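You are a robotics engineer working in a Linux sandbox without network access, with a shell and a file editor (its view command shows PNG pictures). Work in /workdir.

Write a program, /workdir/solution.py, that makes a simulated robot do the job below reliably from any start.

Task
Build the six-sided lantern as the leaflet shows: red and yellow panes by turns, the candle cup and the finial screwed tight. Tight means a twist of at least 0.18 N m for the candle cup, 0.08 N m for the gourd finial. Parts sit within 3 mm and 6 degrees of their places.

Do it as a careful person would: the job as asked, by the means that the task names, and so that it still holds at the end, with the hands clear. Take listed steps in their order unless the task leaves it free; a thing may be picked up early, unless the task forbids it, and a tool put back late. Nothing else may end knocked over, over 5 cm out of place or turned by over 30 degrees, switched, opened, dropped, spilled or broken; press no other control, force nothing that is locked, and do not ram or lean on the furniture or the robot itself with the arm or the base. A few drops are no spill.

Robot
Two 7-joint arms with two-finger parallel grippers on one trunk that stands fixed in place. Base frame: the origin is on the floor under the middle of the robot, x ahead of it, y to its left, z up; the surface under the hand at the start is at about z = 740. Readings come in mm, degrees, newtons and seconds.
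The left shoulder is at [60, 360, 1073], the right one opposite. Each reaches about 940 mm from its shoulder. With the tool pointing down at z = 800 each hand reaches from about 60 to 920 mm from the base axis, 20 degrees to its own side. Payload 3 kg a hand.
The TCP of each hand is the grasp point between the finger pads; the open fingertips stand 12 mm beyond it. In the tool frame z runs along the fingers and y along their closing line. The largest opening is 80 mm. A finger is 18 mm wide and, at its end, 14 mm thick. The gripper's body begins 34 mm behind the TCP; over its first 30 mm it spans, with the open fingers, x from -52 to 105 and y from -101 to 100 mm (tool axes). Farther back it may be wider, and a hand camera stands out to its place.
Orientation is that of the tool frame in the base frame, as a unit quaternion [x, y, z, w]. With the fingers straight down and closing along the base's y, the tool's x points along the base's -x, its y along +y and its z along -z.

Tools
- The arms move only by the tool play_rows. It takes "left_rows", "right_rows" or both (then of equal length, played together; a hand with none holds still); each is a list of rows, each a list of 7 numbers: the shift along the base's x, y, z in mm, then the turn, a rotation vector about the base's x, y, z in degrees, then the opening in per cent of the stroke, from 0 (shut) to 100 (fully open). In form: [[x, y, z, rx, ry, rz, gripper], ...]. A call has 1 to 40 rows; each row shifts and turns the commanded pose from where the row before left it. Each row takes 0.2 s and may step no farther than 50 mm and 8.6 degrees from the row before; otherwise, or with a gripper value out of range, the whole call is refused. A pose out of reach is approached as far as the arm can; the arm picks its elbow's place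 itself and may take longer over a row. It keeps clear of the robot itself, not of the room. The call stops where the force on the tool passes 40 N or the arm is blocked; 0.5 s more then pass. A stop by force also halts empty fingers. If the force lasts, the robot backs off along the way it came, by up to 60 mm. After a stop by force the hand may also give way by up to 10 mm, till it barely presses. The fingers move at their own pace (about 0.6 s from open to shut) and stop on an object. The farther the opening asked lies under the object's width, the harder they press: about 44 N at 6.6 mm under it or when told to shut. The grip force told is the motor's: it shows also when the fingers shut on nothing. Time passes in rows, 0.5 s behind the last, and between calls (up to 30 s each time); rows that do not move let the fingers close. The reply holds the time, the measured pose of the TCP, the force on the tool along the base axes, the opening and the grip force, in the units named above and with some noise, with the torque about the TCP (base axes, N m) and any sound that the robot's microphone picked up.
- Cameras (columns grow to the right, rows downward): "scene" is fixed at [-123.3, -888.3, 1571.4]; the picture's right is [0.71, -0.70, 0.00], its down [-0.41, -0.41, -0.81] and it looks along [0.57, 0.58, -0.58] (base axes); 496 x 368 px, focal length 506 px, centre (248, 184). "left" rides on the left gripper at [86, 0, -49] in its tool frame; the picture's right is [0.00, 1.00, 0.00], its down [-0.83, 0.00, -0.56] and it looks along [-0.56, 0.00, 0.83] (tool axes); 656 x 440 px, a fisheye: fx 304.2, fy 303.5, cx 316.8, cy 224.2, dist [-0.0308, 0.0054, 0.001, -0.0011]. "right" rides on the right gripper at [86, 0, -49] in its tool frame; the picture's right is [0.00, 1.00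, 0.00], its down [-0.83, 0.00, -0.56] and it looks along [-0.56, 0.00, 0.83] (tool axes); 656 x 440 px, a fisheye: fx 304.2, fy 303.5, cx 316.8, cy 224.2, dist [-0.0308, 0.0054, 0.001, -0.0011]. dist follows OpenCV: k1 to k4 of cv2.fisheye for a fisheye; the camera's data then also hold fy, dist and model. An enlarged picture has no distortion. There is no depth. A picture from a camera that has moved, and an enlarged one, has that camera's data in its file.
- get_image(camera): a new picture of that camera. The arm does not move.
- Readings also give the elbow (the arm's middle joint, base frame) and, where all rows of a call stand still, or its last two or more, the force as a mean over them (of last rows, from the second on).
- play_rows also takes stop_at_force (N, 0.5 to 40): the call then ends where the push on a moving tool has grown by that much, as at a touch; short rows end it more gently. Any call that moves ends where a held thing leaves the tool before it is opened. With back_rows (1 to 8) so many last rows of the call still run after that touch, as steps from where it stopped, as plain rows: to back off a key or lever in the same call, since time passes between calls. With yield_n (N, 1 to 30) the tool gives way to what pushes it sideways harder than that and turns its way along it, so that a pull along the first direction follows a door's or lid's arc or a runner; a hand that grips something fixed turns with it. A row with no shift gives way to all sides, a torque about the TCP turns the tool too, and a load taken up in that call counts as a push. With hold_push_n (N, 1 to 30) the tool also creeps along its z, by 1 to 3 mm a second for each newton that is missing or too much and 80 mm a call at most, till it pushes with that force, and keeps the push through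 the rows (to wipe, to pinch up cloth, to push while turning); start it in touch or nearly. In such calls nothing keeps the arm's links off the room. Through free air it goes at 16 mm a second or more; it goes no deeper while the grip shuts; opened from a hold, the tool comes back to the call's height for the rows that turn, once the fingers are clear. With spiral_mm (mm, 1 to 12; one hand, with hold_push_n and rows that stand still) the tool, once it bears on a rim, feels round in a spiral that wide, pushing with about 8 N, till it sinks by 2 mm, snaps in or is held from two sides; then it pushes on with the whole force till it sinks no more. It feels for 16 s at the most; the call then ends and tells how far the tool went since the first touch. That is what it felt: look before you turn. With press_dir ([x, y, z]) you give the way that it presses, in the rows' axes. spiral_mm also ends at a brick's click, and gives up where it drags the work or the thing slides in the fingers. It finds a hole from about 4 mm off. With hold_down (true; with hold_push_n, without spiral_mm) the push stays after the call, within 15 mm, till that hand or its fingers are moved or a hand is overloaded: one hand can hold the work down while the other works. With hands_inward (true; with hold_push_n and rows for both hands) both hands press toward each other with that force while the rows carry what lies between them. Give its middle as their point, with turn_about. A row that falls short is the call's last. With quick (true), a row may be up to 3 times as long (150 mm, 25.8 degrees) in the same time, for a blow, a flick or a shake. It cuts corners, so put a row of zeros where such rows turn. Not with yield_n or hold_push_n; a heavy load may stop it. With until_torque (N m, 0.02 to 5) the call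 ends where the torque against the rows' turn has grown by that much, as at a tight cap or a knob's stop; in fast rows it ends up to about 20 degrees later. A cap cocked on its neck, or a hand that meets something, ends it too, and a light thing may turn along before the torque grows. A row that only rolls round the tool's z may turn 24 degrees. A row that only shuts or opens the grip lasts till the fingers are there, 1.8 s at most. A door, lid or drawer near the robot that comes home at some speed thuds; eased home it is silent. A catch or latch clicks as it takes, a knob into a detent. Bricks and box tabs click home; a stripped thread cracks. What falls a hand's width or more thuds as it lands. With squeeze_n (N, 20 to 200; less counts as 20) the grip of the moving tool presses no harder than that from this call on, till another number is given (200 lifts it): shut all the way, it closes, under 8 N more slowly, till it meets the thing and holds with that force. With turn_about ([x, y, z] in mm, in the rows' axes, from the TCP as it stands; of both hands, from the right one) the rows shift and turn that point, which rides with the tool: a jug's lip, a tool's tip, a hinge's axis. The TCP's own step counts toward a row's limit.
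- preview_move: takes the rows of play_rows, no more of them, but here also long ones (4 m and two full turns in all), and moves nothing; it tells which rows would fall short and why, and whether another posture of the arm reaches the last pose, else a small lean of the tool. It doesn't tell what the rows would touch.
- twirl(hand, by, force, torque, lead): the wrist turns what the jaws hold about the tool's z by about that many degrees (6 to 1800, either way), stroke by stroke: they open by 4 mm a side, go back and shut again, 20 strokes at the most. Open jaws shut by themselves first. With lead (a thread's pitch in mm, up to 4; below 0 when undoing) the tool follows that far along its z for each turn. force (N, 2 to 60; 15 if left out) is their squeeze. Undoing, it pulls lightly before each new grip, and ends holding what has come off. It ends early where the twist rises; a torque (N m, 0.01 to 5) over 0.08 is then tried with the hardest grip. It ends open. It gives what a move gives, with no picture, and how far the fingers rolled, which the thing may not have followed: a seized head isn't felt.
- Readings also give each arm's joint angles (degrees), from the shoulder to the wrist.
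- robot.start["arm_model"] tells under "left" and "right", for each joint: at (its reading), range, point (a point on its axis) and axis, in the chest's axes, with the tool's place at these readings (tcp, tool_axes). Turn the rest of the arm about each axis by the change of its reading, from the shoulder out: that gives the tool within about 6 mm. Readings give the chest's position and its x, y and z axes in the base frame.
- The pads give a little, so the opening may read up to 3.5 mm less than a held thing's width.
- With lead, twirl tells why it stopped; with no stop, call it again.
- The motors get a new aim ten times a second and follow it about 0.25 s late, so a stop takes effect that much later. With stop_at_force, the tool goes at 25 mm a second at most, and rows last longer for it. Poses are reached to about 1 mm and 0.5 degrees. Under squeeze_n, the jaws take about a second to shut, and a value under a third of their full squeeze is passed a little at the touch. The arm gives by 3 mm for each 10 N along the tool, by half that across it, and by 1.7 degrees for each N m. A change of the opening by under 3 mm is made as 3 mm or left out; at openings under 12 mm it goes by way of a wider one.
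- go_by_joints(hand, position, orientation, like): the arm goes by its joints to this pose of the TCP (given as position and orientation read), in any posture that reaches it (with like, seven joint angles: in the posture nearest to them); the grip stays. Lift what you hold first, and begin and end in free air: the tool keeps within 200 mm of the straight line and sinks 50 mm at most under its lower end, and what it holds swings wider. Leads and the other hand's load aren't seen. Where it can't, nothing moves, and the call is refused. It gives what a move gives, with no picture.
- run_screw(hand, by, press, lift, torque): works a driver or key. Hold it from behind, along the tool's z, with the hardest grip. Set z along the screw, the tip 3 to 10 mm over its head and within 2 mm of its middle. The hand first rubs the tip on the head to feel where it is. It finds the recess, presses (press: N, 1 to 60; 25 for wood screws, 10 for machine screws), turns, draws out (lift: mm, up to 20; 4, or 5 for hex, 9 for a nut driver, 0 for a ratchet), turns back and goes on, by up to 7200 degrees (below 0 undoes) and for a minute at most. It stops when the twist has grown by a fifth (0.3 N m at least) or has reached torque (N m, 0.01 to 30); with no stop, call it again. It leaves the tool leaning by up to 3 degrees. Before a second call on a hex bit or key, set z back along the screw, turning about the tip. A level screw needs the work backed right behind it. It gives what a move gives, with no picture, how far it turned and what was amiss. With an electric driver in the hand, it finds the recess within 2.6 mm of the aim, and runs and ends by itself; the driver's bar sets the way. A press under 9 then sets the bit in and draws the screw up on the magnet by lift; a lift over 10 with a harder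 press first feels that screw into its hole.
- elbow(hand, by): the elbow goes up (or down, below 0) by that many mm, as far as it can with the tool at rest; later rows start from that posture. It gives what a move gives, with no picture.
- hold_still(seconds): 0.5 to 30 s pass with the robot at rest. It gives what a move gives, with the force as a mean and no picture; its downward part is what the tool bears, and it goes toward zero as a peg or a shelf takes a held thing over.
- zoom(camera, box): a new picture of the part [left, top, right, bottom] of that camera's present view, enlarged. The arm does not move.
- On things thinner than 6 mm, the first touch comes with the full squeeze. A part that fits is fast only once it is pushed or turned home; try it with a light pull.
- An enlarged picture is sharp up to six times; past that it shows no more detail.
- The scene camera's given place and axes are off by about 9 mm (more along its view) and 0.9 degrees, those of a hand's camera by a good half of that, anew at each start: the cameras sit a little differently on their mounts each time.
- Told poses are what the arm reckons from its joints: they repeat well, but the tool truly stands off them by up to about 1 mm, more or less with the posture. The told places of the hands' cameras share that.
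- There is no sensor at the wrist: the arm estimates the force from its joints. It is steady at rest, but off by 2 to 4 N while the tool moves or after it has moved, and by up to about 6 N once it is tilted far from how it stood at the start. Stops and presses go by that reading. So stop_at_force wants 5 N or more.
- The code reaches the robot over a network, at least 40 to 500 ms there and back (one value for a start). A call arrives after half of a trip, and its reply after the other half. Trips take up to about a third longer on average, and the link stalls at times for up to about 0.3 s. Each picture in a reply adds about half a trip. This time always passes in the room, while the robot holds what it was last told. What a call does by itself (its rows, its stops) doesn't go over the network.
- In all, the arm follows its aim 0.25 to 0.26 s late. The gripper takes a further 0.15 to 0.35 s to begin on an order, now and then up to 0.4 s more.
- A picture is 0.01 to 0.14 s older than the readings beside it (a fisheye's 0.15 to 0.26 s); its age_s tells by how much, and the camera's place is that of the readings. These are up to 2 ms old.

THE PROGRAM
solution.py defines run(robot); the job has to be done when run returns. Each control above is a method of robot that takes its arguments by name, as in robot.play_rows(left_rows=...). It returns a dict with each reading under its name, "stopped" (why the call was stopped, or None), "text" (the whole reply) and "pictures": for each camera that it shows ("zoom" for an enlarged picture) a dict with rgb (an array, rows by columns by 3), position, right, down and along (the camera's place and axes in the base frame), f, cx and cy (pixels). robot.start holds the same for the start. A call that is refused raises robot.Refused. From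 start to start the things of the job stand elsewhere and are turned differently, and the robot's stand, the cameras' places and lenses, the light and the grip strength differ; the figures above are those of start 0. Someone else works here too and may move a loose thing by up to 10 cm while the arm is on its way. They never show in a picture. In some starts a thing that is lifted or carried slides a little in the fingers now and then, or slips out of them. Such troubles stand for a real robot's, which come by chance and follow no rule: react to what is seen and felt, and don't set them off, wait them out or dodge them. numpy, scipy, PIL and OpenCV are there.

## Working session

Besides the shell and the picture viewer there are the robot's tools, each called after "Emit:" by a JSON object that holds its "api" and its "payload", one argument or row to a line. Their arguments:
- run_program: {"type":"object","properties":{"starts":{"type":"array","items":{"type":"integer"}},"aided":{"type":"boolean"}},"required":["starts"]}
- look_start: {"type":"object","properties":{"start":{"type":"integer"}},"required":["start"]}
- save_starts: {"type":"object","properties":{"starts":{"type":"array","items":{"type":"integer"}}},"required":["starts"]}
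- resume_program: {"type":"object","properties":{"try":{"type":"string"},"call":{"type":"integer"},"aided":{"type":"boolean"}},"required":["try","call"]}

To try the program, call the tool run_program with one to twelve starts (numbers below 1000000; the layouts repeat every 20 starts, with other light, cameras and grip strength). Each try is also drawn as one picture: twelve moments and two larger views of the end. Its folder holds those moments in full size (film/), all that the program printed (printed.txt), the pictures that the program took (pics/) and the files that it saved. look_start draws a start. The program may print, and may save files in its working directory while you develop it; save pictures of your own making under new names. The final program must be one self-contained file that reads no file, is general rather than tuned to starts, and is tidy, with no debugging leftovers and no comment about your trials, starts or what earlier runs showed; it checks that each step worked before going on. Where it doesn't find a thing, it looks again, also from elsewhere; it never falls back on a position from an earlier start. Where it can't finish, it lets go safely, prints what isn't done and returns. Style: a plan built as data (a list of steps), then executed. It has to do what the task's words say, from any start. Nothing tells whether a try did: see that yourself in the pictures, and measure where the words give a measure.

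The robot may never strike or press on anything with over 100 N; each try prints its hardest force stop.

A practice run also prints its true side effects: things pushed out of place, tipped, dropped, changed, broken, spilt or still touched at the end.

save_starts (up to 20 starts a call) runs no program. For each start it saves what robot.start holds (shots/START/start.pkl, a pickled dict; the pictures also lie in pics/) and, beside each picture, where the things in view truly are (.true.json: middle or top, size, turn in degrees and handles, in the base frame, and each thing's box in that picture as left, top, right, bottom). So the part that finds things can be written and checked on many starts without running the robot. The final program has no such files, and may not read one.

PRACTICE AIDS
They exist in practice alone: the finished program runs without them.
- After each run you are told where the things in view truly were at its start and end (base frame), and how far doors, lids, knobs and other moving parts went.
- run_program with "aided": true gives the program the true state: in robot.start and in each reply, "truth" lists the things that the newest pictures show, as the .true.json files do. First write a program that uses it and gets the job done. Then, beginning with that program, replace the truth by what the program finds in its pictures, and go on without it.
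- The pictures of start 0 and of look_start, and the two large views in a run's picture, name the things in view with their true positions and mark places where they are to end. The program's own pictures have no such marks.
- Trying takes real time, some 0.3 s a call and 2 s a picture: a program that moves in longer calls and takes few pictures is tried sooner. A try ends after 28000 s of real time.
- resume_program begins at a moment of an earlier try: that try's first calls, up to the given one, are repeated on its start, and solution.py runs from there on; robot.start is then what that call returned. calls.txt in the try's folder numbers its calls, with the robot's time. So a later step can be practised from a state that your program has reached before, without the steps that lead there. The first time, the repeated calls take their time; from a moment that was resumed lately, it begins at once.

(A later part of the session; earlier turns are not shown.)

```bash
cd /workdir; cat > /tmp/a.py <<'E'
import json,pickle,glob
import numpy as np, cv2
for s in range(20):
    th={}
    for c in ['scene','left','right']:
        for t in json.load(open(f'shots/{s}/pics/000_{c}.true.json'))['things']:
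            th[(t['name'],tuple(t['centre']))]=t
    st=pickle.load(open(f'shots/{s}/start.pkl','rb'))
    print('start',s,st['left_position'],st['right_position'],st['pictures']['scene']['position'],st['chest position'])
    for k,t in sorted(th.items()):
        print('   ',t['name'],t['centre'],t['size'],t['yaw'],t['tilt'],t['foot_top_z'])
for c in ['scene','left','right']:
    ims=[cv2.imread(f'shots/{s}/pics/000_{c}.png') for s in range(20)]
    ims=[cv2.resize(i,(496,int(i.shape[0]*496/i.shape[1]))) for i in ims]
    cv2.imwrite(f'/tmp/m_{c}.png',np.vstack([np.hstack(ims[r*4:r*4+4]) for r in range(5)]))
E
python3 /tmp/a.py
```

```text
start 0 [481.9, 56.0, 1029.6] [574.6, -357.2, 1034.7] [-123.3 -888.3 1571.4] [0.0, -0.1, 1072.9]
    battery candle [486.0, -512.0, 775.0] [22.0, 22.0, 70.0] -163.0 0 [740.0, 810.0]
    candle cup [455.0, -336.0, 757.0] [30.0, 30.0, 34.0] -30.0 0 [740.0, 774.0]
    drip pan [474.0, -175.0, 746.0] [52.0, 52.0, 12.0] 170.0 0 [740.0, 752.0]
    gourd finial [469.0, -408.0, 753.0] [27.0, 27.0, 38.0] -53.0 90 [740.0, 767.0]
    lantern base [636.0, -210.0, 763.0] [152.0, 132.0, 46.0] -173.0 0 [740.0, 786.0]
    lantern roof [612.0, -437.0, 772.0] [152.0, 132.0, 64.0] -106.0 0 [740.0, 804.0]
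    panel holder [594.0, 33.0, 750.0] [204.0, 100.0, 20.0] -128.0 0 [740.0, 760.0]
    red lantern pane [572.0, 50.0, 806.0] [50.0, 6.0, 119.0] -128.0 6 [746.0, 865.0]
    red lantern pane [580.0, -48.0, 806.0] [50.0, 6.0, 119.0] -128.0 6 [746.0, 865.0]
    red lantern pane [616.0, 107.0, 806.0] [50.0, 6.0, 119.0] -128.0 6 [746.0, 865.0]
    small clay pot [653.0, -619.0, 765.0] [101.0, 58.0, 50.0] -78.0 0 [740.0, 790.0]
    small pitcher [448.0, -610.0, 771.0] [54.0, 54.0, 62.0] -110.0 0 [740.0, 802.0]
    steel infuser [553.0, -580.0, 759.0] [48.0, 48.0, 39.0] -90.0 0 [740.0, 779.0]
    yellow lantern pane [528.0, -8.0, 806.0] [50.0, 6.0, 119.0] -128.0 6 [746.0, 865.0]
    yellow lantern pane [624.0, 9.0, 806.0] [50.0, 6.0, 119.0] -128.0 6 [746.0, 865.0]
    yellow lantern pane [668.0, 66.0, 806.0] [50.0, 6.0, 119.0] -128.0 6 [746.0, 865.0]
start 1 [539.9, 340.8, 1093.9] [502.4, -135.2, 1090.1] [  260.  -1206.5  1914.7] [0.0, 0.0, 1073.1]
    battery candle [513.0, -311.0, 775.0] [22.0, 22.0, 70.0] -130.0 0 [740.0, 810.0]
    candle cup [516.0, -236.0, 757.0] [30.0, 30.0, 34.0] 20.0 0 [740.0, 774.0]
    drip pan [462.0, -161.0, 746.0] [52.0, 52.0, 12.0] -35.0 0 [740.0, 752.0]
    gourd finial [452.0, -260.0, 753.0] [27.0, 27.0, 38.0] 40.0 90 [740.0, 767.0]
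    lantern base [613.0, -1.0, 763.0] [152.0, 132.0, 46.0] -94.0 0 [740.0, 786.0]
    lantern roof [719.0, -248.0, 772.0] [152.0, 132.0, 64.0] -2.0 0 [740.0, 804.0]
    panel holder [541.0, 220.0, 750.0] [204.0, 100.0, 20.0] -107.0 0 [740.0, 760.0]
    red lantern pane [515.0, 228.0, 806.0] [50.0, 6.0, 119.0] -107.0 6 [746.0, 865.0]
    red lantern pane [537.0, 297.0, 806.0] [50.0, 6.0, 119.0] -107.0 6 [746.0, 865.0]
    red lantern pane [556.0, 139.0, 806.0] [50.0, 6.0, 119.0] -107.0 6 [746.0, 865.0]
    yellow lantern pane [493.0, 159.0, 806.0] [50.0, 6.0, 119.0] -107.0 6 [746.0, 865.0]
    yellow lantern pane [578.0, 208.0, 806.0] [50.0, 6.0, 119.0] -107.0 6 [746.0, 865.0]
    yellow lantern pane [600.0, 277.0, 806.0] [50.0, 6.0, 119.0] -107.0 6 [746.0, 865.0]
start 2 [527.4, 224.9, 1044.0] [534.9, -250.4, 1052.5] [ 173.3  605.3 1086.6] [-0.0, 0.2, 1072.9]
    battery candle [633.0, -407.0, 775.0] [22.0, 22.0, 70.0] -76.0 0 [740.0, 810.0]
    candle cup [517.0, -331.0, 757.0] [30.0, 30.0, 34.0] 35.0 0 [740.0, 774.0]
    drip pan [529.0, -208.0, 746.0] [52.0, 52.0, 12.0] -99.0 0 [740.0, 752.0]
    gourd finial [538.0, -400.0, 753.0] [27.0, 27.0, 38.0] -151.0 90 [740.0, 767.0]
    lantern base [481.0, -69.0, 763.0] [152.0, 132.0, 46.0] 83.0 0 [740.0, 786.0]
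    lantern roof [672.0, -244.0, 772.0] [152.0, 132.0, 64.0] -3.0 0 [740.0, 804.0]
    leaflet [894.0, -100.0, 873.0] [420.0, 193.0, 265.0] -88.0 0 [740.0, 1005.0]
    panel holder [710.0, 77.0, 750.0] [204.0, 100.0, 20.0] -98.0 0 [740.0, 760.0]
    red lantern pane [683.0, 81.0, 806.0] [50.0, 6.0, 119.0] -98.0 6 [746.0, 865.0]
    red lantern pane [693.0, 152.0, 806.0] [50.0, 6.0, 119.0] -98.0 6 [746.0, 865.0]
    red lantern pane [738.0, 0.0, 806.0] [50.0, 6.0, 119.0] -98.0 6 [746.0, 865.0]
    small pitcher [498.0, -560.0, 771.0] [54.0, 54.0, 62.0] -110.0 0 [740.0, 802.0]
    steel infuser [603.0, -530.0, 759.0] [48.0, 48.0, 39.0] -90.0 0 [740.0, 779.0]
    yellow lantern pane [673.0, 10.0, 806.0] [50.0, 6.0, 119.0] -98.0 6 [746.0, 865.0]
    yellow lantern pane [748.0, 72.0, 806.0] [50.0, 6.0, 119.0] -98.0 6 [746.0, 865.0]
    yellow lantern pane [758.0, 143.0, 806.0] [50.0, 6.0, 119.0] -98.0 6 [746.0, 865.0]
start 3 [591.5, 267.8, 1096.0] [592.2, -212.3, 1057.6] [  201.7 -1100.9  1541.4] [0.0, 0.0, 1073.2]
    battery candle [582.0, -477.0, 775.0] [22.0, 22.0, 70.0] -151.0 0 [740.0, 810.0]
    candle cup [524.0, -363.0, 757.0] [30.0, 30.0, 34.0] -180.0 0 [740.0, 774.0]
    drip pan [521.0, -210.0, 746.0] [52.0, 52.0, 12.0] -68.0 0 [740.0, 752.0]
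    gourd finial [499.0, -301.0, 753.0] [27.0, 27.0, 38.0] 178.0 90 [740.0, 767.0]
    lantern base [481.0, 17.0, 763.0] [152.0, 132.0, 46.0] 180.0 0 [740.0, 786.0]
    lantern roof [694.0, -278.0, 772.0] [152.0, 132.0, 64.0] 20.0 0 [740.0, 804.0]
    leaflet [911.0, -192.0, 873.0] [420.0, 193.0, 265.0] -88.0 0 [740.0, 1005.0]
    panel holder [734.0, 22.0, 750.0] [204.0, 100.0, 20.0] -91.0 0 [740.0, 760.0]
    red lantern pane [707.0, 22.0, 806.0] [50.0, 6.0, 119.0] -91.0 6 [746.0, 865.0]
    red lantern pane [708.0, 94.0, 806.0] [50.0, 6.0, 119.0] -91.0 6 [746.0, 865.0]
    red lantern pane [772.0, -51.0, 806.0] [50.0, 6.0, 119.0] -91.0 6 [746.0, 865.0]
    yellow lantern pane [706.0, -50.0, 806.0] [50.0, 6.0, 119.0] -91.0 6 [746.0, 865.0]
    yellow lantern pane [773.0, 21.0, 806.0] [50.0, 6.0, 119.0] -91.0 6 [746.0, 865.0]
    yellow lantern pane [774.0, 93.0, 806.0] [50.0, 6.0, 119.0] -91.0 6 [746.0, 865.0]
start 4 [614.5, 193.1, 1053.7] [517.2, -288.7, 1073.1] [ 386.5   28.  1753.7] [-0.1, -0.0, 1073.1]
    battery candle [475.0, -508.0, 775.0] [22.0, 22.0, 70.0] 51.0 0 [740.0, 810.0]
    candle cup [544.0, -351.0, 757.0] [30.0, 30.0, 34.0] 153.0 0 [740.0, 774.0]
    drip pan [455.0, -159.0, 746.0] [52.0, 52.0, 12.0] 28.0 0 [740.0, 752.0]
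    gourd finial [486.0, -347.0, 753.0] [27.0, 27.0, 38.0] 126.0 90 [740.0, 767.0]
    lantern base [422.0, 59.0, 763.0] [152.0, 132.0, 46.0] 179.0 0 [740.0, 786.0]
    lantern roof [672.0, -291.0, 772.0] [152.0, 132.0, 64.0] 78.0 0 [740.0, 804.0]
    panel holder [572.0, -78.0, 750.0] [204.0, 100.0, 20.0] -91.0 0 [740.0, 760.0]
    red lantern pane [544.0, -77.0, 806.0] [50.0, 6.0, 119.0] -91.0 6 [746.0, 865.0]
    red lantern pane [545.0, -5.0, 806.0] [50.0, 6.0, 119.0] -91.0 6 [746.0, 865.0]
    red lantern pane [609.0, -150.0, 806.0] [50.0, 6.0, 119.0] -91.0 6 [746.0, 865.0]
    steel infuser [553.0, -580.0, 759.0] [48.0, 48.0, 39.0] -90.0 0 [740.0, 779.0]
    yellow lantern pane [543.0, -149.0, 806.0] [50.0, 6.0, 119.0] -91.0 6 [746.0, 865.0]
    yellow lantern pane [610.0, -78.0, 806.0] [50.0, 6.0, 119.0] -91.0 6 [746.0, 865.0]
    yellow lantern pane [611.0, -6.0, 806.0] [50.0, 6.0, 119.0] -91.0 6 [746.0, 865.0]
start 5 [471.3, 302.3, 994.9] [506.8, -200.5, 1041.4] [1.7000e+00 7.4820e+02 2.1771e+03] [0.1, 0.1, 1073.0]
    battery candle [580.0, -335.0, 775.0] [22.0, 22.0, 70.0] 112.0 0 [740.0, 810.0]
    candle cup [590.0, -201.0, 757.0] [30.0, 30.0, 34.0] 11.0 0 [740.0, 774.0]
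    clay pot lid [648.0, -465.0, 753.0] [48.0, 48.0, 26.0] -90.0 0 [740.0, 766.0]
    drip pan [538.0, -86.0, 746.0] [52.0, 52.0, 12.0] -90.0 0 [740.0, 752.0]
    gourd finial [563.0, 11.0, 753.0] [27.0, 27.0, 38.0] 121.0 90 [740.0, 767.0]
    lantern base [676.0, 43.0, 763.0] [152.0, 132.0, 46.0] -92.0 0 [740.0, 786.0]
    lantern roof [732.0, -240.0, 772.0] [152.0, 132.0, 64.0] 164.0 0 [740.0, 804.0]
    panel holder [719.0, 262.0, 750.0] [204.0, 100.0, 20.0] -125.0 0 [740.0, 760.0]
    red lantern pane [696.0, 278.0, 806.0] [50.0, 6.0, 119.0] -125.0 6 [746.0, 865.0]
    red lantern pane [709.0, 181.0, 806.0] [50.0, 6.0, 119.0] -125.0 6 [746.0, 865.0]
    red lantern pane [738.0, 337.0, 806.0] [50.0, 6.0, 119.0] -125.0 6 [746.0, 865.0]
    small pitcher [548.0, -410.0, 771.0] [54.0, 54.0, 62.0] -110.0 0 [740.0, 802.0]
    steel infuser [653.0, -380.0, 759.0] [48.0, 48.0, 39.0] -90.0 0 [740.0, 779.0]
    yellow lantern pane [655.0, 219.0, 806.0] [50.0, 6.0, 119.0] -125.0 6 [746.0, 865.0]
    yellow lantern pane [750.0, 240.0, 806.0] [50.0, 6.0, 119.0] -125.0 6 [746.0, 865.0]
    yellow lantern pane [792.0, 299.0, 806.0] [50.0, 6.0, 119.0] -125.0 6 [746.0, 865.0]
start 6 [643.7, 134.3, 1059.9] [504.5, -253.3, 1033.5] [ 134.7  215.1 1548.3] [0.1, -0.1, 1073.0]
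    battery candle [507.0, -492.0, 775.0] [22.0, 22.0, 70.0] 107.0 0 [740.0, 810.0]
    candle cup [558.0, -415.0, 757.0] [30.0, 30.0, 34.0] -90.0 0 [740.0, 774.0]
    drip pan [665.0, -260.0, 746.0] [52.0, 52.0, 12.0] -103.0 0 [740.0, 752.0]
    gourd finial [517.0, -346.0, 753.0] [27.0, 27.0, 38.0] -81.0 90 [740.0, 767.0]
    lantern base [745.0, -142.0, 763.0] [152.0, 132.0, 46.0] 179.0 0 [740.0, 786.0]
    lantern roof [764.0, -415.0, 772.0] [152.0, 132.0, 64.0] 170.0 0 [740.0, 804.0]
    panel holder [586.0, 68.0, 750.0] [204.0, 100.0, 20.0] -87.0 0 [740.0, 760.0]
    red lantern pane [555.0, 139.0, 806.0] [50.0, 6.0, 119.0] -87.0 6 [746.0, 865.0]
    red lantern pane [558.0, 67.0, 806.0] [50.0, 6.0, 119.0] -87.0 6 [746.0, 865.0]
    red lantern pane [628.0, -2.0, 806.0] [50.0, 6.0, 119.0] -87.0 6 [746.0, 865.0]
    small pitcher [548.0, -610.0, 771.0] [54.0, 54.0, 62.0] -110.0 0 [740.0, 802.0]
    yellow lantern pane [562.0, -5.0, 806.0] [50.0, 6.0, 119.0] -87.0 6 [746.0, 865.0]
    yellow lantern pane [621.0, 142.0, 806.0] [50.0, 6.0, 119.0] -87.0 6 [746.0, 865.0]
    yellow lantern pane [624.0, 70.0, 806.0] [50.0, 6.0, 119.0] -87.0 6 [746.0, 865.0]
start 7 [624.9, 282.5, 1051.3] [582.1, -255.1, 1021.8] [ 329.1 -672.7 1846. ] [0.0, -0.0, 1073.0]
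    battery candle [426.0, -277.0, 775.0] [22.0, 22.0, 70.0] 106.0 0 [740.0, 810.0]
    candle cup [509.0, -253.0, 757.0] [30.0, 30.0, 34.0] 56.0 0 [740.0, 774.0]
    drip pan [513.0, -64.0, 746.0] [52.0, 52.0, 12.0] 5.0 0 [740.0, 752.0]
    gourd finial [523.0, -194.0, 753.0] [27.0, 27.0, 38.0] 143.0 90 [740.0, 767.0]
    lantern base [646.0, -11.0, 763.0] [152.0, 132.0, 46.0] -102.0 0 [740.0, 786.0]
    lantern roof [702.0, -245.0, 772.0] [152.0, 132.0, 64.0] -108.0 0 [740.0, 804.0]
    panel holder [685.0, 209.0, 750.0] [204.0, 100.0, 20.0] -89.0 0 [740.0, 760.0]
    red lantern pane [656.0, 280.0, 806.0] [50.0, 6.0, 119.0] -89.0 6 [746.0, 865.0]
    red lantern pane [657.0, 208.0, 806.0] [50.0, 6.0, 119.0] -89.0 6 [746.0, 865.0]
    red lantern pane [725.0, 138.0, 806.0] [50.0, 6.0, 119.0] -89.0 6 [746.0, 865.0]
    small clay pot [703.0, -469.0, 765.0] [101.0, 58.0, 50.0] -78.0 0 [740.0, 790.0]
    small pitcher [498.0, -460.0, 771.0] [54.0, 54.0, 62.0] -110.0 0 [740.0, 802.0]
    steel infuser [603.0, -430.0, 759.0] [48.0, 48.0, 39.0] -90.0 0 [740.0, 779.0]
    yellow lantern pane [659.0, 136.0, 806.0] [50.0, 6.0, 119.0] -89.0 6 [746.0, 865.0]
    yellow lantern pane [722.0, 282.0, 806.0] [50.0, 6.0, 119.0] -89.0 6 [746.0, 865.0]
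    yellow lantern pane [723.0, 210.0, 806.0] [50.0, 6.0, 119.0] -89.0 6 [746.0, 865.0]
start 8 [491.6, 276.1, 1040.3] [522.7, -151.1, 1024.4] [ 381.6  105.9 1695.3] [-0.0, -0.0, 1072.9]
    battery candle [403.0, -139.0, 775.0] [22.0, 22.0, 70.0] -58.0 0 [740.0, 810.0]
    candle cup [574.0, -183.0, 757.0] [30.0, 30.0, 34.0] 41.0 0 [740.0, 774.0]
    drip pan [493.0, -180.0, 746.0] [52.0, 52.0, 12.0] -87.0 0 [740.0, 752.0]
    gourd finial [419.0, -211.0, 753.0] [27.0, 27.0, 38.0] -177.0 90 [740.0, 767.0]
    lantern base [482.0, 7.0, 763.0] [152.0, 132.0, 46.0] 89.0 0 [740.0, 786.0]
    lantern roof [638.0, -51.0, 772.0] [152.0, 132.0, 64.0] -96.0 0 [740.0, 804.0]
    leaflet [853.0, 56.0, 873.0] [420.0, 193.0, 265.0] -89.0 0 [740.0, 1005.0]
    panel holder [673.0, 182.0, 750.0] [204.0, 100.0, 20.0] -98.0 0 [740.0, 760.0]
    red lantern pane [646.0, 185.0, 806.0] [50.0, 6.0, 119.0] -98.0 6 [746.0, 865.0]
    red lantern pane [656.0, 257.0, 806.0] [50.0, 6.0, 119.0] -98.0 6 [746.0, 865.0]
    red lantern pane [701.0, 105.0, 806.0] [50.0, 6.0, 119.0] -98.0 6 [746.0, 865.0]
    small pitcher [448.0, -460.0, 771.0] [54.0, 54.0, 62.0] -110.0 0 [740.0, 802.0]
    steel infuser [553.0, -430.0, 759.0] [48.0, 48.0, 39.0] -90.0 0 [740.0, 779.0]
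    yellow lantern pane [636.0, 114.0, 806.0] [50.0, 6.0, 119.0] -98.0 6 [746.0, 865.0]
    yellow lantern pane [711.0, 176.0, 806.0] [50.0, 6.0, 119.0] -98.0 6 [746.0, 865.0]
    yellow lantern pane [722.0, 247.0, 806.0] [50.0, 6.0, 119.0] -98.0 6 [746.0, 865.0]
start 9 [541.0, 169.5, 1092.7] [507.3, -207.8, 1073.9] [  65.1 -580.8 1439.9] [-0.1, -0.1, 1072.9]
    battery candle [551.0, -380.0, 775.0] [22.0, 22.0, 70.0] 71.0 0 [740.0, 810.0]
    candle cup [490.0, -223.0, 757.0] [30.0, 30.0, 34.0] 53.0 0 [740.0, 774.0]
    drip pan [504.0, -129.0, 746.0] [52.0, 52.0, 12.0] 25.0 0 [740.0, 752.0]
    gourd finial [497.0, -317.0, 753.0] [27.0, 27.0, 38.0] 133.0 90 [740.0, 767.0]
    lantern base [644.0, -100.0, 763.0] [152.0, 132.0, 46.0] 87.0 0 [740.0, 786.0]
    lantern roof [674.0, -325.0, 772.0] [152.0, 132.0, 64.0] 92.0 0 [740.0, 804.0]
    panel holder [528.0, 141.0, 750.0] [204.0, 100.0, 20.0] -119.0 0 [740.0, 760.0]
    red lantern pane [504.0, 155.0, 806.0] [50.0, 6.0, 119.0] -119.0 6 [746.0, 865.0]
    red lantern pane [526.0, 60.0, 806.0] [50.0, 6.0, 119.0] -119.0 6 [746.0, 865.0]
    red lantern pane [540.0, 218.0, 806.0] [50.0, 6.0, 119.0] -119.0 6 [746.0, 865.0]
    small pitcher [498.0, -510.0, 771.0] [54.0, 54.0, 62.0] -110.0 0 [740.0, 802.0]
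    steel infuser [603.0, -480.0, 759.0] [48.0, 48.0, 39.0] -90.0 0 [740.0, 779.0]
    yellow lantern pane [469.0, 92.0, 806.0] [50.0, 6.0, 119.0] -119.0 6 [746.0, 865.0]
    yellow lantern pane [562.0, 122.0, 806.0] [50.0, 6.0, 119.0] -119.0 6 [746.0, 865.0]
    yellow lantern pane [597.0, 185.0, 806.0] [50.0, 6.0, 119.0] -119.0 6 [746.0, 865.0]
start 10 [481.3, 269.2, 1068.2] [511.7, -89.1, 1043.3] [ 197.6 -509.5 1519.5] [0.2, -0.0, 1073.2]
    battery candle [435.0, -90.0, 775.0] [22.0, 22.0, 70.0] -126.0 0 [740.0, 810.0]
    candle cup [454.0, -185.0, 757.0] [30.0, 30.0, 34.0] -84.0 0 [740.0, 774.0]
    drip pan [489.0, 15.0, 746.0] [52.0, 52.0, 12.0] -96.0 0 [740.0, 752.0]
    gourd finial [504.0, -118.0, 753.0] [27.0, 27.0, 38.0] -174.0 90 [740.0, 767.0]
    lantern base [627.0, 46.0, 763.0] [152.0, 132.0, 46.0] -90.0 0 [740.0, 786.0]
    lantern roof [632.0, -210.0, 772.0] [152.0, 132.0, 64.0] -68.0 0 [740.0, 804.0]
    leaflet [895.0, -21.0, 873.0] [420.0, 193.0, 265.0] -84.0 0 [740.0, 1005.0]
    panel holder [496.0, 258.0, 750.0] [204.0, 100.0, 20.0] -63.0 0 [740.0, 760.0]
    red lantern pane [439.0, 309.0, 806.0] [50.0, 6.0, 119.0] -63.0 6 [746.0, 865.0]
    red lantern pane [472.0, 245.0, 806.0] [50.0, 6.0, 119.0] -63.0 6 [746.0, 865.0]
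    red lantern pane [564.0, 212.0, 806.0] [50.0, 6.0, 119.0] -63.0 6 [746.0, 865.0]
    small pitcher [448.0, -410.0, 771.0] [54.0, 54.0, 62.0] -110.0 0 [740.0, 802.0]
    steel infuser [553.0, -380.0, 759.0] [48.0, 48.0, 39.0] -90.0 0 [740.0, 779.0]
    yellow lantern pane [498.0, 340.0, 806.0] [50.0, 6.0, 119.0] -63.0 6 [746.0, 865.0]
    yellow lantern pane [505.0, 181.0, 806.0] [50.0, 6.0, 119.0] -63.0 6 [746.0, 865.0]
    yellow lantern pane [531.0, 276.0, 806.0] [50.0, 6.0, 119.0] -63.0 6 [746.0, 865.0]
start 11 [495.9, 203.0, 1005.6] [450.0, -254.8, 1012.0] [ 470.  -823.8 1831.7] [-0.1, 0.1, 1073.1]
    battery candle [653.0, -215.0, 775.0] [22.0, 22.0, 70.0] 124.0 0 [740.0, 810.0]
    candle cup [668.0, -330.0, 757.0] [30.0, 30.0, 34.0] 153.0 0 [740.0, 774.0]
    drip pan [619.0, -85.0, 746.0] [52.0, 52.0, 12.0] 116.0 0 [740.0, 752.0]
    gourd finial [537.0, -218.0, 753.0] [27.0, 27.0, 38.0] -170.0 90 [740.0, 767.0]
    lantern base [784.0, -127.0, 763.0] [152.0, 132.0, 46.0] 178.0 0 [740.0, 786.0]
    lantern roof [796.0, -332.0, 772.0] [152.0, 132.0, 64.0] 113.0 0 [740.0, 804.0]
    panel holder [762.0, 60.0, 750.0] [204.0, 100.0, 20.0] -91.0 0 [740.0, 760.0]
    red lantern pane [734.0, 61.0, 806.0] [50.0, 6.0, 119.0] -91.0 6 [746.0, 865.0]
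    red lantern pane [735.0, 133.0, 806.0] [50.0, 6.0, 119.0] -91.0 6 [746.0, 865.0]
    red lantern pane [800.0, -12.0, 806.0] [50.0, 6.0, 119.0] -91.0 6 [746.0, 865.0]
    small pitcher [598.0, -510.0, 771.0] [54.0, 54.0, 62.0] -110.0 0 [740.0, 802.0]
    steel infuser [703.0, -480.0, 759.0] [48.0, 48.0, 39.0] -90.0 0 [740.0, 779.0]
    yellow lantern pane [734.0, -11.0, 806.0] [50.0, 6.0, 119.0] -91.0 6 [746.0, 865.0]
    yellow lantern pane [800.0, 60.0, 806.0] [50.0, 6.0, 119.0] -91.0 6 [746.0, 865.0]
    yellow lantern pane [801.0, 132.0, 806.0] [50.0, 6.0, 119.0] -91.0 6 [746.0, 865.0]
start 12 [627.8, 158.3, 1050.2] [579.9, -316.2, 1035.8] [ -179.2 -1201.1  1760.3] [-0.1, -0.0, 1073.0]
    battery candle [457.0, -403.0, 775.0] [22.0, 22.0, 70.0] -162.0 0 [740.0, 810.0]
    candle cup [511.0, -257.0, 757.0] [30.0, 30.0, 34.0] -147.0 0 [740.0, 774.0]
    drip pan [468.0, -187.0, 746.0] [52.0, 52.0, 12.0] 6.0 0 [740.0, 752.0]
    gourd finial [500.0, -344.0, 753.0] [27.0, 27.0, 38.0] -162.0 90 [740.0, 767.0]
    lantern base [640.0, -104.0, 763.0] [152.0, 132.0, 46.0] -83.0 0 [740.0, 786.0]
    lantern roof [686.0, -350.0, 772.0] [152.0, 132.0, 64.0] 174.0 0 [740.0, 804.0]
    panel holder [581.0, 113.0, 750.0] [204.0, 100.0, 20.0] -86.0 0 [740.0, 760.0]
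    red lantern pane [549.0, 184.0, 806.0] [50.0, 6.0, 119.0] -86.0 6 [746.0, 865.0]
    red lantern pane [554.0, 112.0, 806.0] [50.0, 6.0, 119.0] -86.0 6 [746.0, 865.0]
    red lantern pane [624.0, 44.0, 806.0] [50.0, 6.0, 119.0] -86.0 6 [746.0, 865.0]
    small clay pot [703.0, -569.0, 765.0] [101.0, 58.0, 50.0] -78.0 0 [740.0, 790.0]
    small pitcher [498.0, -560.0, 771.0] [54.0, 54.0, 62.0] -110.0 0 [740.0, 802.0]
    steel infuser [603.0, -530.0, 759.0] [48.0, 48.0, 39.0] -90.0 0 [740.0, 779.0]
    yellow lantern pane [558.0, 40.0, 806.0] [50.0, 6.0, 119.0] -86.0 6 [746.0, 865.0]
    yellow lantern pane [615.0, 188.0, 806.0] [50.0, 6.0, 119.0] -86.0 6 [746.0, 865.0]
    yellow lantern pane [620.0, 116.0, 806.0] [50.0, 6.0, 119.0] -86.0 6 [746.0, 865.0]
start 13 [547.4, 222.2, 1077.3] [491.6, -254.6, 1026.1] [  77.6 -717.5 1373.6] [-0.0, -0.0, 1073.0]
    battery candle [406.0, -380.0, 775.0] [22.0, 22.0, 70.0] 13.0 0 [740.0, 810.0]
    candle cup [352.0, -343.0, 757.0] [30.0, 30.0, 34.0] 58.0 0 [740.0, 774.0]
    drip pan [400.0, -125.0, 746.0] [52.0, 52.0, 12.0] -127.0 0 [740.0, 752.0]
    gourd finial [335.0, -260.0, 759.0] [27.0, 27.0, 38.0] -73.0 0 [740.0, 778.0]
    lantern base [539.0, -127.0, 763.0] [152.0, 132.0, 46.0] -94.0 0 [740.0, 786.0]
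    lantern roof [598.0, -346.0, 772.0] [152.0, 132.0, 64.0] 2.0 0 [740.0, 804.0]
    leaflet [827.0, -220.0, 873.0] [420.0, 193.0, 265.0] -83.0 0 [740.0, 1005.0]
    panel holder [466.0, 118.0, 750.0] [204.0, 100.0, 20.0] -87.0 0 [740.0, 760.0]
    red lantern pane [434.0, 188.0, 806.0] [50.0, 6.0, 119.0] -87.0 6 [746.0, 865.0]
    red lantern pane [439.0, 116.0, 806.0] [50.0, 6.0, 119.0] -87.0 6 [746.0, 865.0]
    red lantern pane [509.0, 48.0, 806.0] [50.0, 6.0, 119.0] -87.0 6 [746.0, 865.0]
    small pitcher [398.0, -560.0, 771.0] [54.0, 54.0, 62.0] -110.0 0 [740.0, 802.0]
    steel infuser [503.0, -530.0, 759.0] [48.0, 48.0, 39.0] -90.0 0 [740.0, 779.0]
    yellow lantern pane [443.0, 44.0, 806.0] [50.0, 6.0, 119.0] -87.0 6 [746.0, 865.0]
    yellow lantern pane [500.0, 192.0, 806.0] [50.0, 6.0, 119.0] -87.0 6 [746.0, 865.0]
    yellow lantern pane [504.0, 120.0, 806.0] [50.0, 6.0, 119.0] -87.0 6 [746.0, 865.0]
start 14 [574.2, 335.5, 1074.4] [587.6, -247.1, 1065.4] [  54.3 -635.7 1383.5] [-0.1, -0.1, 1072.8]
    battery candle [343.0, -317.0, 775.0] [22.0, 22.0, 70.0] 122.0 0 [740.0, 810.0]
    candle cup [342.0, -102.0, 757.0] [30.0, 30.0, 34.0] -112.0 0 [740.0, 774.0]
    drip pan [416.0, -31.0, 746.0] [52.0, 52.0, 12.0] -117.0 0 [740.0, 752.0]
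    gourd finial [423.0, -219.0, 753.0] [27.0, 27.0, 38.0] -91.0 90 [740.0, 767.0]
    lantern base [557.0, -37.0, 763.0] [152.0, 132.0, 46.0] -90.0 0 [740.0, 786.0]
    lantern roof [584.0, -252.0, 772.0] [152.0, 132.0, 64.0] 4.0 0 [740.0, 804.0]
    leaflet [798.0, 19.0, 873.0] [420.0, 193.0, 265.0] -91.0 0 [740.0, 1005.0]
    panel holder [418.0, 187.0, 750.0] [204.0, 100.0, 20.0] -82.0 0 [740.0, 760.0]
    red lantern pane [381.0, 255.0, 806.0] [50.0, 6.0, 119.0] -82.0 6 [746.0, 865.0]
    red lantern pane [391.0, 183.0, 806.0] [50.0, 6.0, 119.0] -82.0 6 [746.0, 865.0]
    red lantern pane [466.0, 122.0, 806.0] [50.0, 6.0, 119.0] -82.0 6 [746.0, 865.0]
    small clay pot [603.0, -469.0, 765.0] [101.0, 58.0, 50.0] -78.0 0 [740.0, 790.0]
    steel infuser [503.0, -430.0, 759.0] [48.0, 48.0, 39.0] -90.0 0 [740.0, 779.0]
    yellow lantern pane [401.0, 112.0, 806.0] [50.0, 6.0, 119.0] -82.0 6 [746.0, 865.0]
    yellow lantern pane [446.0, 264.0, 806.0] [50.0, 6.0, 119.0] -82.0 6 [746.0, 865.0]
    yellow lantern pane [456.0, 193.0, 806.0] [50.0, 6.0, 119.0] -82.0 6 [746.0, 865.0]
start 15 [624.6, 253.7, 1017.4] [604.8, -240.7, 993.8] [   17.5 -1191.7  1262.8] [0.1, -0.3, 1073.0]
    battery candle [461.0, -322.0, 775.0] [22.0, 22.0, 70.0] -119.0 0 [740.0, 810.0]
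    candle cup [586.0, -168.0, 757.0] [30.0, 30.0, 34.0] -55.0 0 [740.0, 774.0]
    drip pan [440.0, -72.0, 746.0] [52.0, 52.0, 12.0] -85.0 0 [740.0, 752.0]
    gourd finial [425.0, -214.0, 753.0] [27.0, 27.0, 38.0] -98.0 90 [740.0, 767.0]
    lantern base [442.0, 50.0, 763.0] [152.0, 132.0, 46.0] -92.0 0 [740.0, 786.0]
    lantern roof [693.0, -317.0, 772.0] [152.0, 132.0, 64.0] -51.0 0 [740.0, 804.0]
    leaflet [875.0, 39.0, 873.0] [420.0, 193.0, 265.0] -85.0 0 [740.0, 1005.0]
    panel holder [673.0, 143.0, 750.0] [204.0, 100.0, 20.0] -98.0 0 [740.0, 760.0]
    red lantern pane [646.0, 146.0, 806.0] [50.0, 6.0, 119.0] -98.0 6 [746.0, 865.0]
    red lantern pane [656.0, 218.0, 806.0] [50.0, 6.0, 119.0] -98.0 6 [746.0, 865.0]
    red lantern pane [702.0, 66.0, 806.0] [50.0, 6.0, 119.0] -98.0 6 [746.0, 865.0]
    small clay pot [653.0, -519.0, 765.0] [101.0, 58.0, 50.0] -78.0 0 [740.0, 790.0]
    steel infuser [553.0, -480.0, 759.0] [48.0, 48.0, 39.0] -90.0 0 [740.0, 779.0]
    yellow lantern pane [637.0, 75.0, 806.0] [50.0, 6.0, 119.0] -98.0 6 [746.0, 865.0]
    yellow lantern pane [712.0, 138.0, 806.0] [50.0, 6.0, 119.0] -98.0 6 [746.0, 865.0]
    yellow lantern pane [721.0, 209.0, 806.0] [50.0, 6.0, 119.0] -98.0 6 [746.0, 865.0]
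start 16 [622.5, 304.8, 1007.1] [516.0, -181.1, 1090.3] [ 158.  -782.6 1067.9] [0.0, -0.1, 1072.9]
    battery candle [536.0, -377.0, 775.0] [22.0, 22.0, 70.0] 107.0 0 [740.0, 810.0]
    candle cup [714.0, -338.0, 757.0] [30.0, 30.0, 34.0] 58.0 0 [740.0, 774.0]
    drip pan [515.0, -58.0, 746.0] [52.0, 52.0, 12.0] -102.0 0 [740.0, 752.0]
    gourd finial [500.0, -208.0, 753.0] [27.0, 27.0, 38.0] 1.0 90 [740.0, 767.0]
    lantern base [697.0, -25.0, 763.0] [152.0, 132.0, 46.0] -3.0 0 [740.0, 786.0]
    lantern roof [684.0, -200.0, 772.0] [152.0, 132.0, 64.0] 180.0 0 [740.0, 804.0]
    panel holder [660.0, 218.0, 750.0] [204.0, 100.0, 20.0] -64.0 0 [740.0, 760.0]
    red lantern pane [604.0, 270.0, 806.0] [50.0, 6.0, 119.0] -64.0 6 [746.0, 865.0]
    red lantern pane [635.0, 206.0, 806.0] [50.0, 6.0, 119.0] -64.0 6 [746.0, 865.0]
    red lantern pane [726.0, 170.0, 806.0] [50.0, 6.0, 119.0] -64.0 6 [746.0, 865.0]
    small pitcher [548.0, -460.0, 771.0] [54.0, 54.0, 62.0] -110.0 0 [740.0, 802.0]
    steel infuser [653.0, -430.0, 759.0] [48.0, 48.0, 39.0] -90.0 0 [740.0, 779.0]
    yellow lantern pane [663.0, 300.0, 806.0] [50.0, 6.0, 119.0] -64.0 6 [746.0, 865.0]
    yellow lantern pane [667.0, 141.0, 806.0] [50.0, 6.0, 119.0] -64.0 6 [746.0, 865.0]
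    yellow lantern pane [695.0, 235.0, 806.0] [50.0, 6.0, 119.0] -64.0 6 [746.0, 865.0]
start 17 [560.9, 336.9, 1005.4] [575.5, -166.6, 996.8] [ 244.   115.5 1760. ] [0.2, -0.1, 1073.0]
    battery candle [459.0, -159.0, 775.0] [22.0, 22.0, 70.0] -167.0 0 [740.0, 810.0]
    candle cup [535.0, -200.0, 757.0] [30.0, 30.0, 34.0] -126.0 0 [740.0, 774.0]
    drip pan [448.0, 55.0, 746.0] [52.0, 52.0, 12.0] -143.0 0 [740.0, 752.0]
    gourd finial [408.0, -211.0, 753.0] [27.0, 27.0, 38.0] -179.0 90 [740.0, 767.0]
    lantern base [629.0, -7.0, 763.0] [152.0, 132.0, 46.0] -73.0 0 [740.0, 786.0]
    lantern roof [663.0, -255.0, 772.0] [152.0, 132.0, 64.0] 110.0 0 [740.0, 804.0]
    leaflet [891.0, -20.0, 873.0] [420.0, 193.0, 265.0] -88.0 0 [740.0, 1005.0]
    panel holder [480.0, 214.0, 750.0] [204.0, 100.0, 20.0] -88.0 0 [740.0, 760.0]
    red lantern pane [450.0, 285.0, 806.0] [50.0, 6.0, 119.0] -88.0 6 [746.0, 865.0]
    red lantern pane [453.0, 213.0, 806.0] [50.0, 6.0, 119.0] -88.0 6 [746.0, 865.0]
    red lantern pane [521.0, 143.0, 806.0] [50.0, 6.0, 119.0] -88.0 6 [746.0, 865.0]
    small clay pot [653.0, -469.0, 765.0] [101.0, 58.0, 50.0] -78.0 0 [740.0, 790.0]
    steel infuser [553.0, -430.0, 759.0] [48.0, 48.0, 39.0] -90.0 0 [740.0, 779.0]
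    yellow lantern pane [455.0, 141.0, 806.0] [50.0, 6.0, 119.0] -88.0 6 [746.0, 865.0]
    yellow lantern pane [516.0, 287.0, 806.0] [50.0, 6.0, 119.0] -88.0 6 [746.0, 865.0]
    yellow lantern pane [519.0, 215.0, 806.0] [50.0, 6.0, 119.0] -88.0 6 [746.0, 865.0]
start 18 [541.5, 246.0, 1021.1] [522.5, -122.8, 1009.4] [ 307.8 -677.7 1391.4] [-0.2, 0.1, 1073.0]
    battery candle [403.0, -328.0, 775.0] [22.0, 22.0, 70.0] 139.0 0 [740.0, 810.0]
    candle cup [413.0, -241.0, 757.0] [30.0, 30.0, 34.0] -66.0 0 [740.0, 774.0]
    drip pan [381.0, -131.0, 746.0] [52.0, 52.0, 12.0] -103.0 0 [740.0, 752.0]
    gourd finial [349.0, -237.0, 753.0] [27.0, 27.0, 38.0] 104.0 90 [740.0, 767.0]
    lantern base [543.0, -24.0, 763.0] [152.0, 132.0, 46.0] 75.0 0 [740.0, 786.0]
    lantern roof [581.0, -242.0, 772.0] [152.0, 132.0, 64.0] -87.0 0 [740.0, 804.0]
    leaflet [844.0, 0.0, 873.0] [420.0, 193.0, 265.0] -84.0 0 [740.0, 1005.0]
    panel holder [500.0, 220.0, 750.0] [204.0, 100.0, 20.0] -102.0 0 [740.0, 760.0]
    red lantern pane [474.0, 226.0, 806.0] [50.0, 6.0, 119.0] -102.0 6 [746.0, 865.0]
    red lantern pane [489.0, 297.0, 806.0] [50.0, 6.0, 119.0] -102.0 6 [746.0, 865.0]
    red lantern pane [523.0, 142.0, 806.0] [50.0, 6.0, 119.0] -102.0 6 [746.0, 865.0]
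    small pitcher [398.0, -460.0, 771.0] [54.0, 54.0, 62.0] -110.0 0 [740.0, 802.0]
    steel infuser [503.0, -430.0, 759.0] [48.0, 48.0, 39.0] -90.0 0 [740.0, 779.0]
    yellow lantern pane [459.0, 156.0, 806.0] [50.0, 6.0, 119.0] -102.0 6 [746.0, 865.0]
    yellow lantern pane [538.0, 212.0, 806.0] [50.0, 6.0, 119.0] -102.0 6 [746.0, 865.0]
    yellow lantern pane [553.0, 283.0, 806.0] [50.0, 6.0, 119.0] -102.0 6 [746.0, 865.0]
start 19 [516.4, 236.9, 1086.7] [505.7, -198.1, 1046.5] [ -38.3 -737.3 1714.3] [-0.0, -0.0, 1073.1]
    battery candle [547.0, -365.0, 775.0] [22.0, 22.0, 70.0] 111.0 0 [740.0, 810.0]
    candle cup [653.0, -249.0, 757.0] [30.0, 30.0, 34.0] -2.0 0 [740.0, 774.0]
    drip pan [532.0, -157.0, 746.0] [52.0, 52.0, 12.0] -140.0 0 [740.0, 752.0]
    gourd finial [458.0, -134.0, 753.0] [27.0, 27.0, 38.0] -158.0 90 [740.0, 767.0]
    lantern base [691.0, -88.0, 763.0] [152.0, 132.0, 46.0] 155.0 0 [740.0, 786.0]
    lantern roof [727.0, -369.0, 772.0] [152.0, 132.0, 64.0] -2.0 0 [740.0, 804.0]
    panel holder [650.0, 180.0, 750.0] [204.0, 100.0, 20.0] -100.0 0 [740.0, 760.0]
    red lantern pane [623.0, 185.0, 806.0] [50.0, 6.0, 119.0] -100.0 6 [746.0, 865.0]
    red lantern pane [636.0, 255.0, 806.0] [50.0, 6.0, 119.0] -100.0 6 [746.0, 865.0]
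    red lantern pane [675.0, 102.0, 806.0] [50.0, 6.0, 119.0] -100.0 6 [746.0, 865.0]
    small pitcher [498.0, -510.0, 771.0] [54.0, 54.0, 62.0] -110.0 0 [740.0, 802.0]
    steel infuser [603.0, -480.0, 759.0] [48.0, 48.0, 39.0] -90.0 0 [740.0, 779.0]
    yellow lantern pane [610.0, 114.0, 806.0] [50.0, 6.0, 119.0] -100.0 6 [746.0, 865.0]
    yellow lantern pane [688.0, 173.0, 806.0] [50.0, 6.0, 119.0] -100.0 6 [746.0, 865.0]
    yellow lantern pane [701.0, 243.0, 806.0] [50.0, 6.0, 119.0] -100.0 6 [746.0, 865.0]
```

View /tmp/m_scene.png

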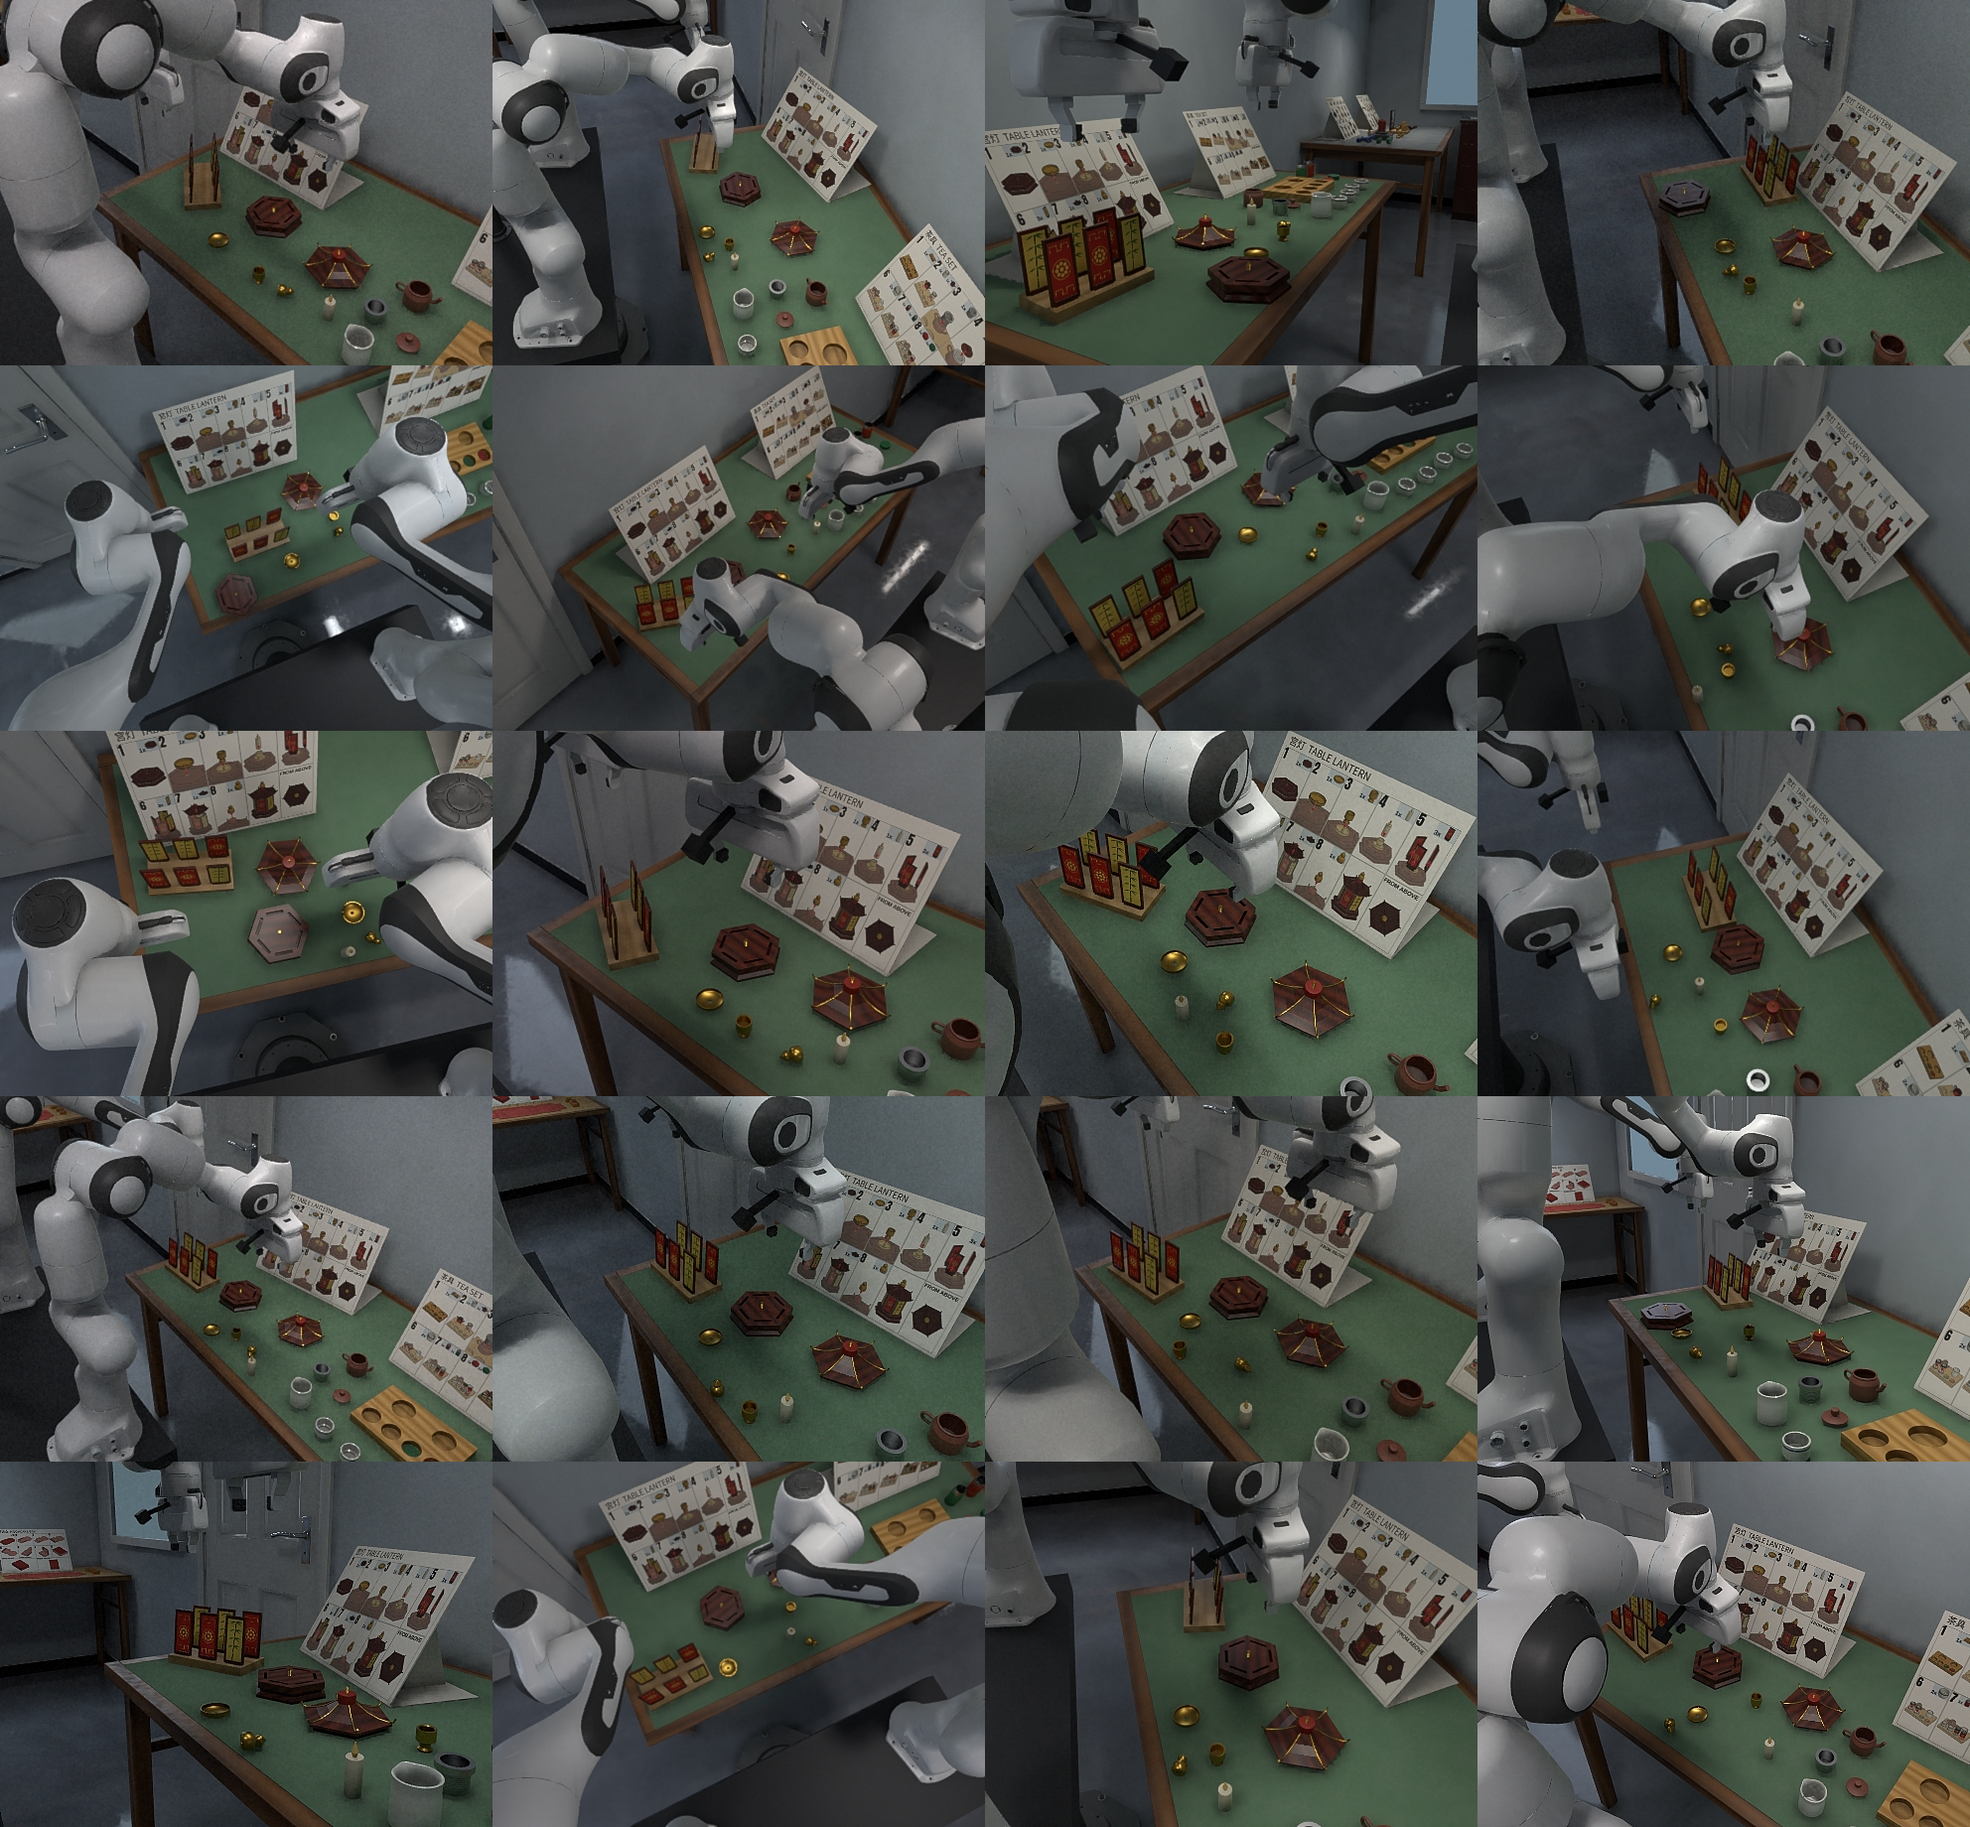

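```bash
cd /workdir; cat > solution.py <<'E'
import numpy as np, cv2
def run(robot):
    print([m for m in dir(robot) if not m.startswith('_')])
    def z(cam,box,name):
        r=robot.zoom(camera=cam,box=box)
        p=r['pictures']['zoom']
        print(name,{k:(v if k!='rgb' else v.shape) for k,v in p.items()})
        print(r['text'])
        cv2.imwrite(name+'.png',p['rgb'][:,:,::-1])
    z('scene',[250,0,496,240],'leaf')
    z('scene',[275,0,395,90],'leaf1')
    z('scene',[375,30,496,150],'leaf2')
    z('scene',[260,70,380,180],'leaf3')
    z('scene',[340,130,470,230],'leaf4')
    z('scene',[190,150,290,230],'base')
    z('scene',[280,225,380,315],'roof')
    z('scene',[165,210,265,340],'small')
    z('scene',[70,100,200,200],'panes')
E
```

```text
(no output)
```

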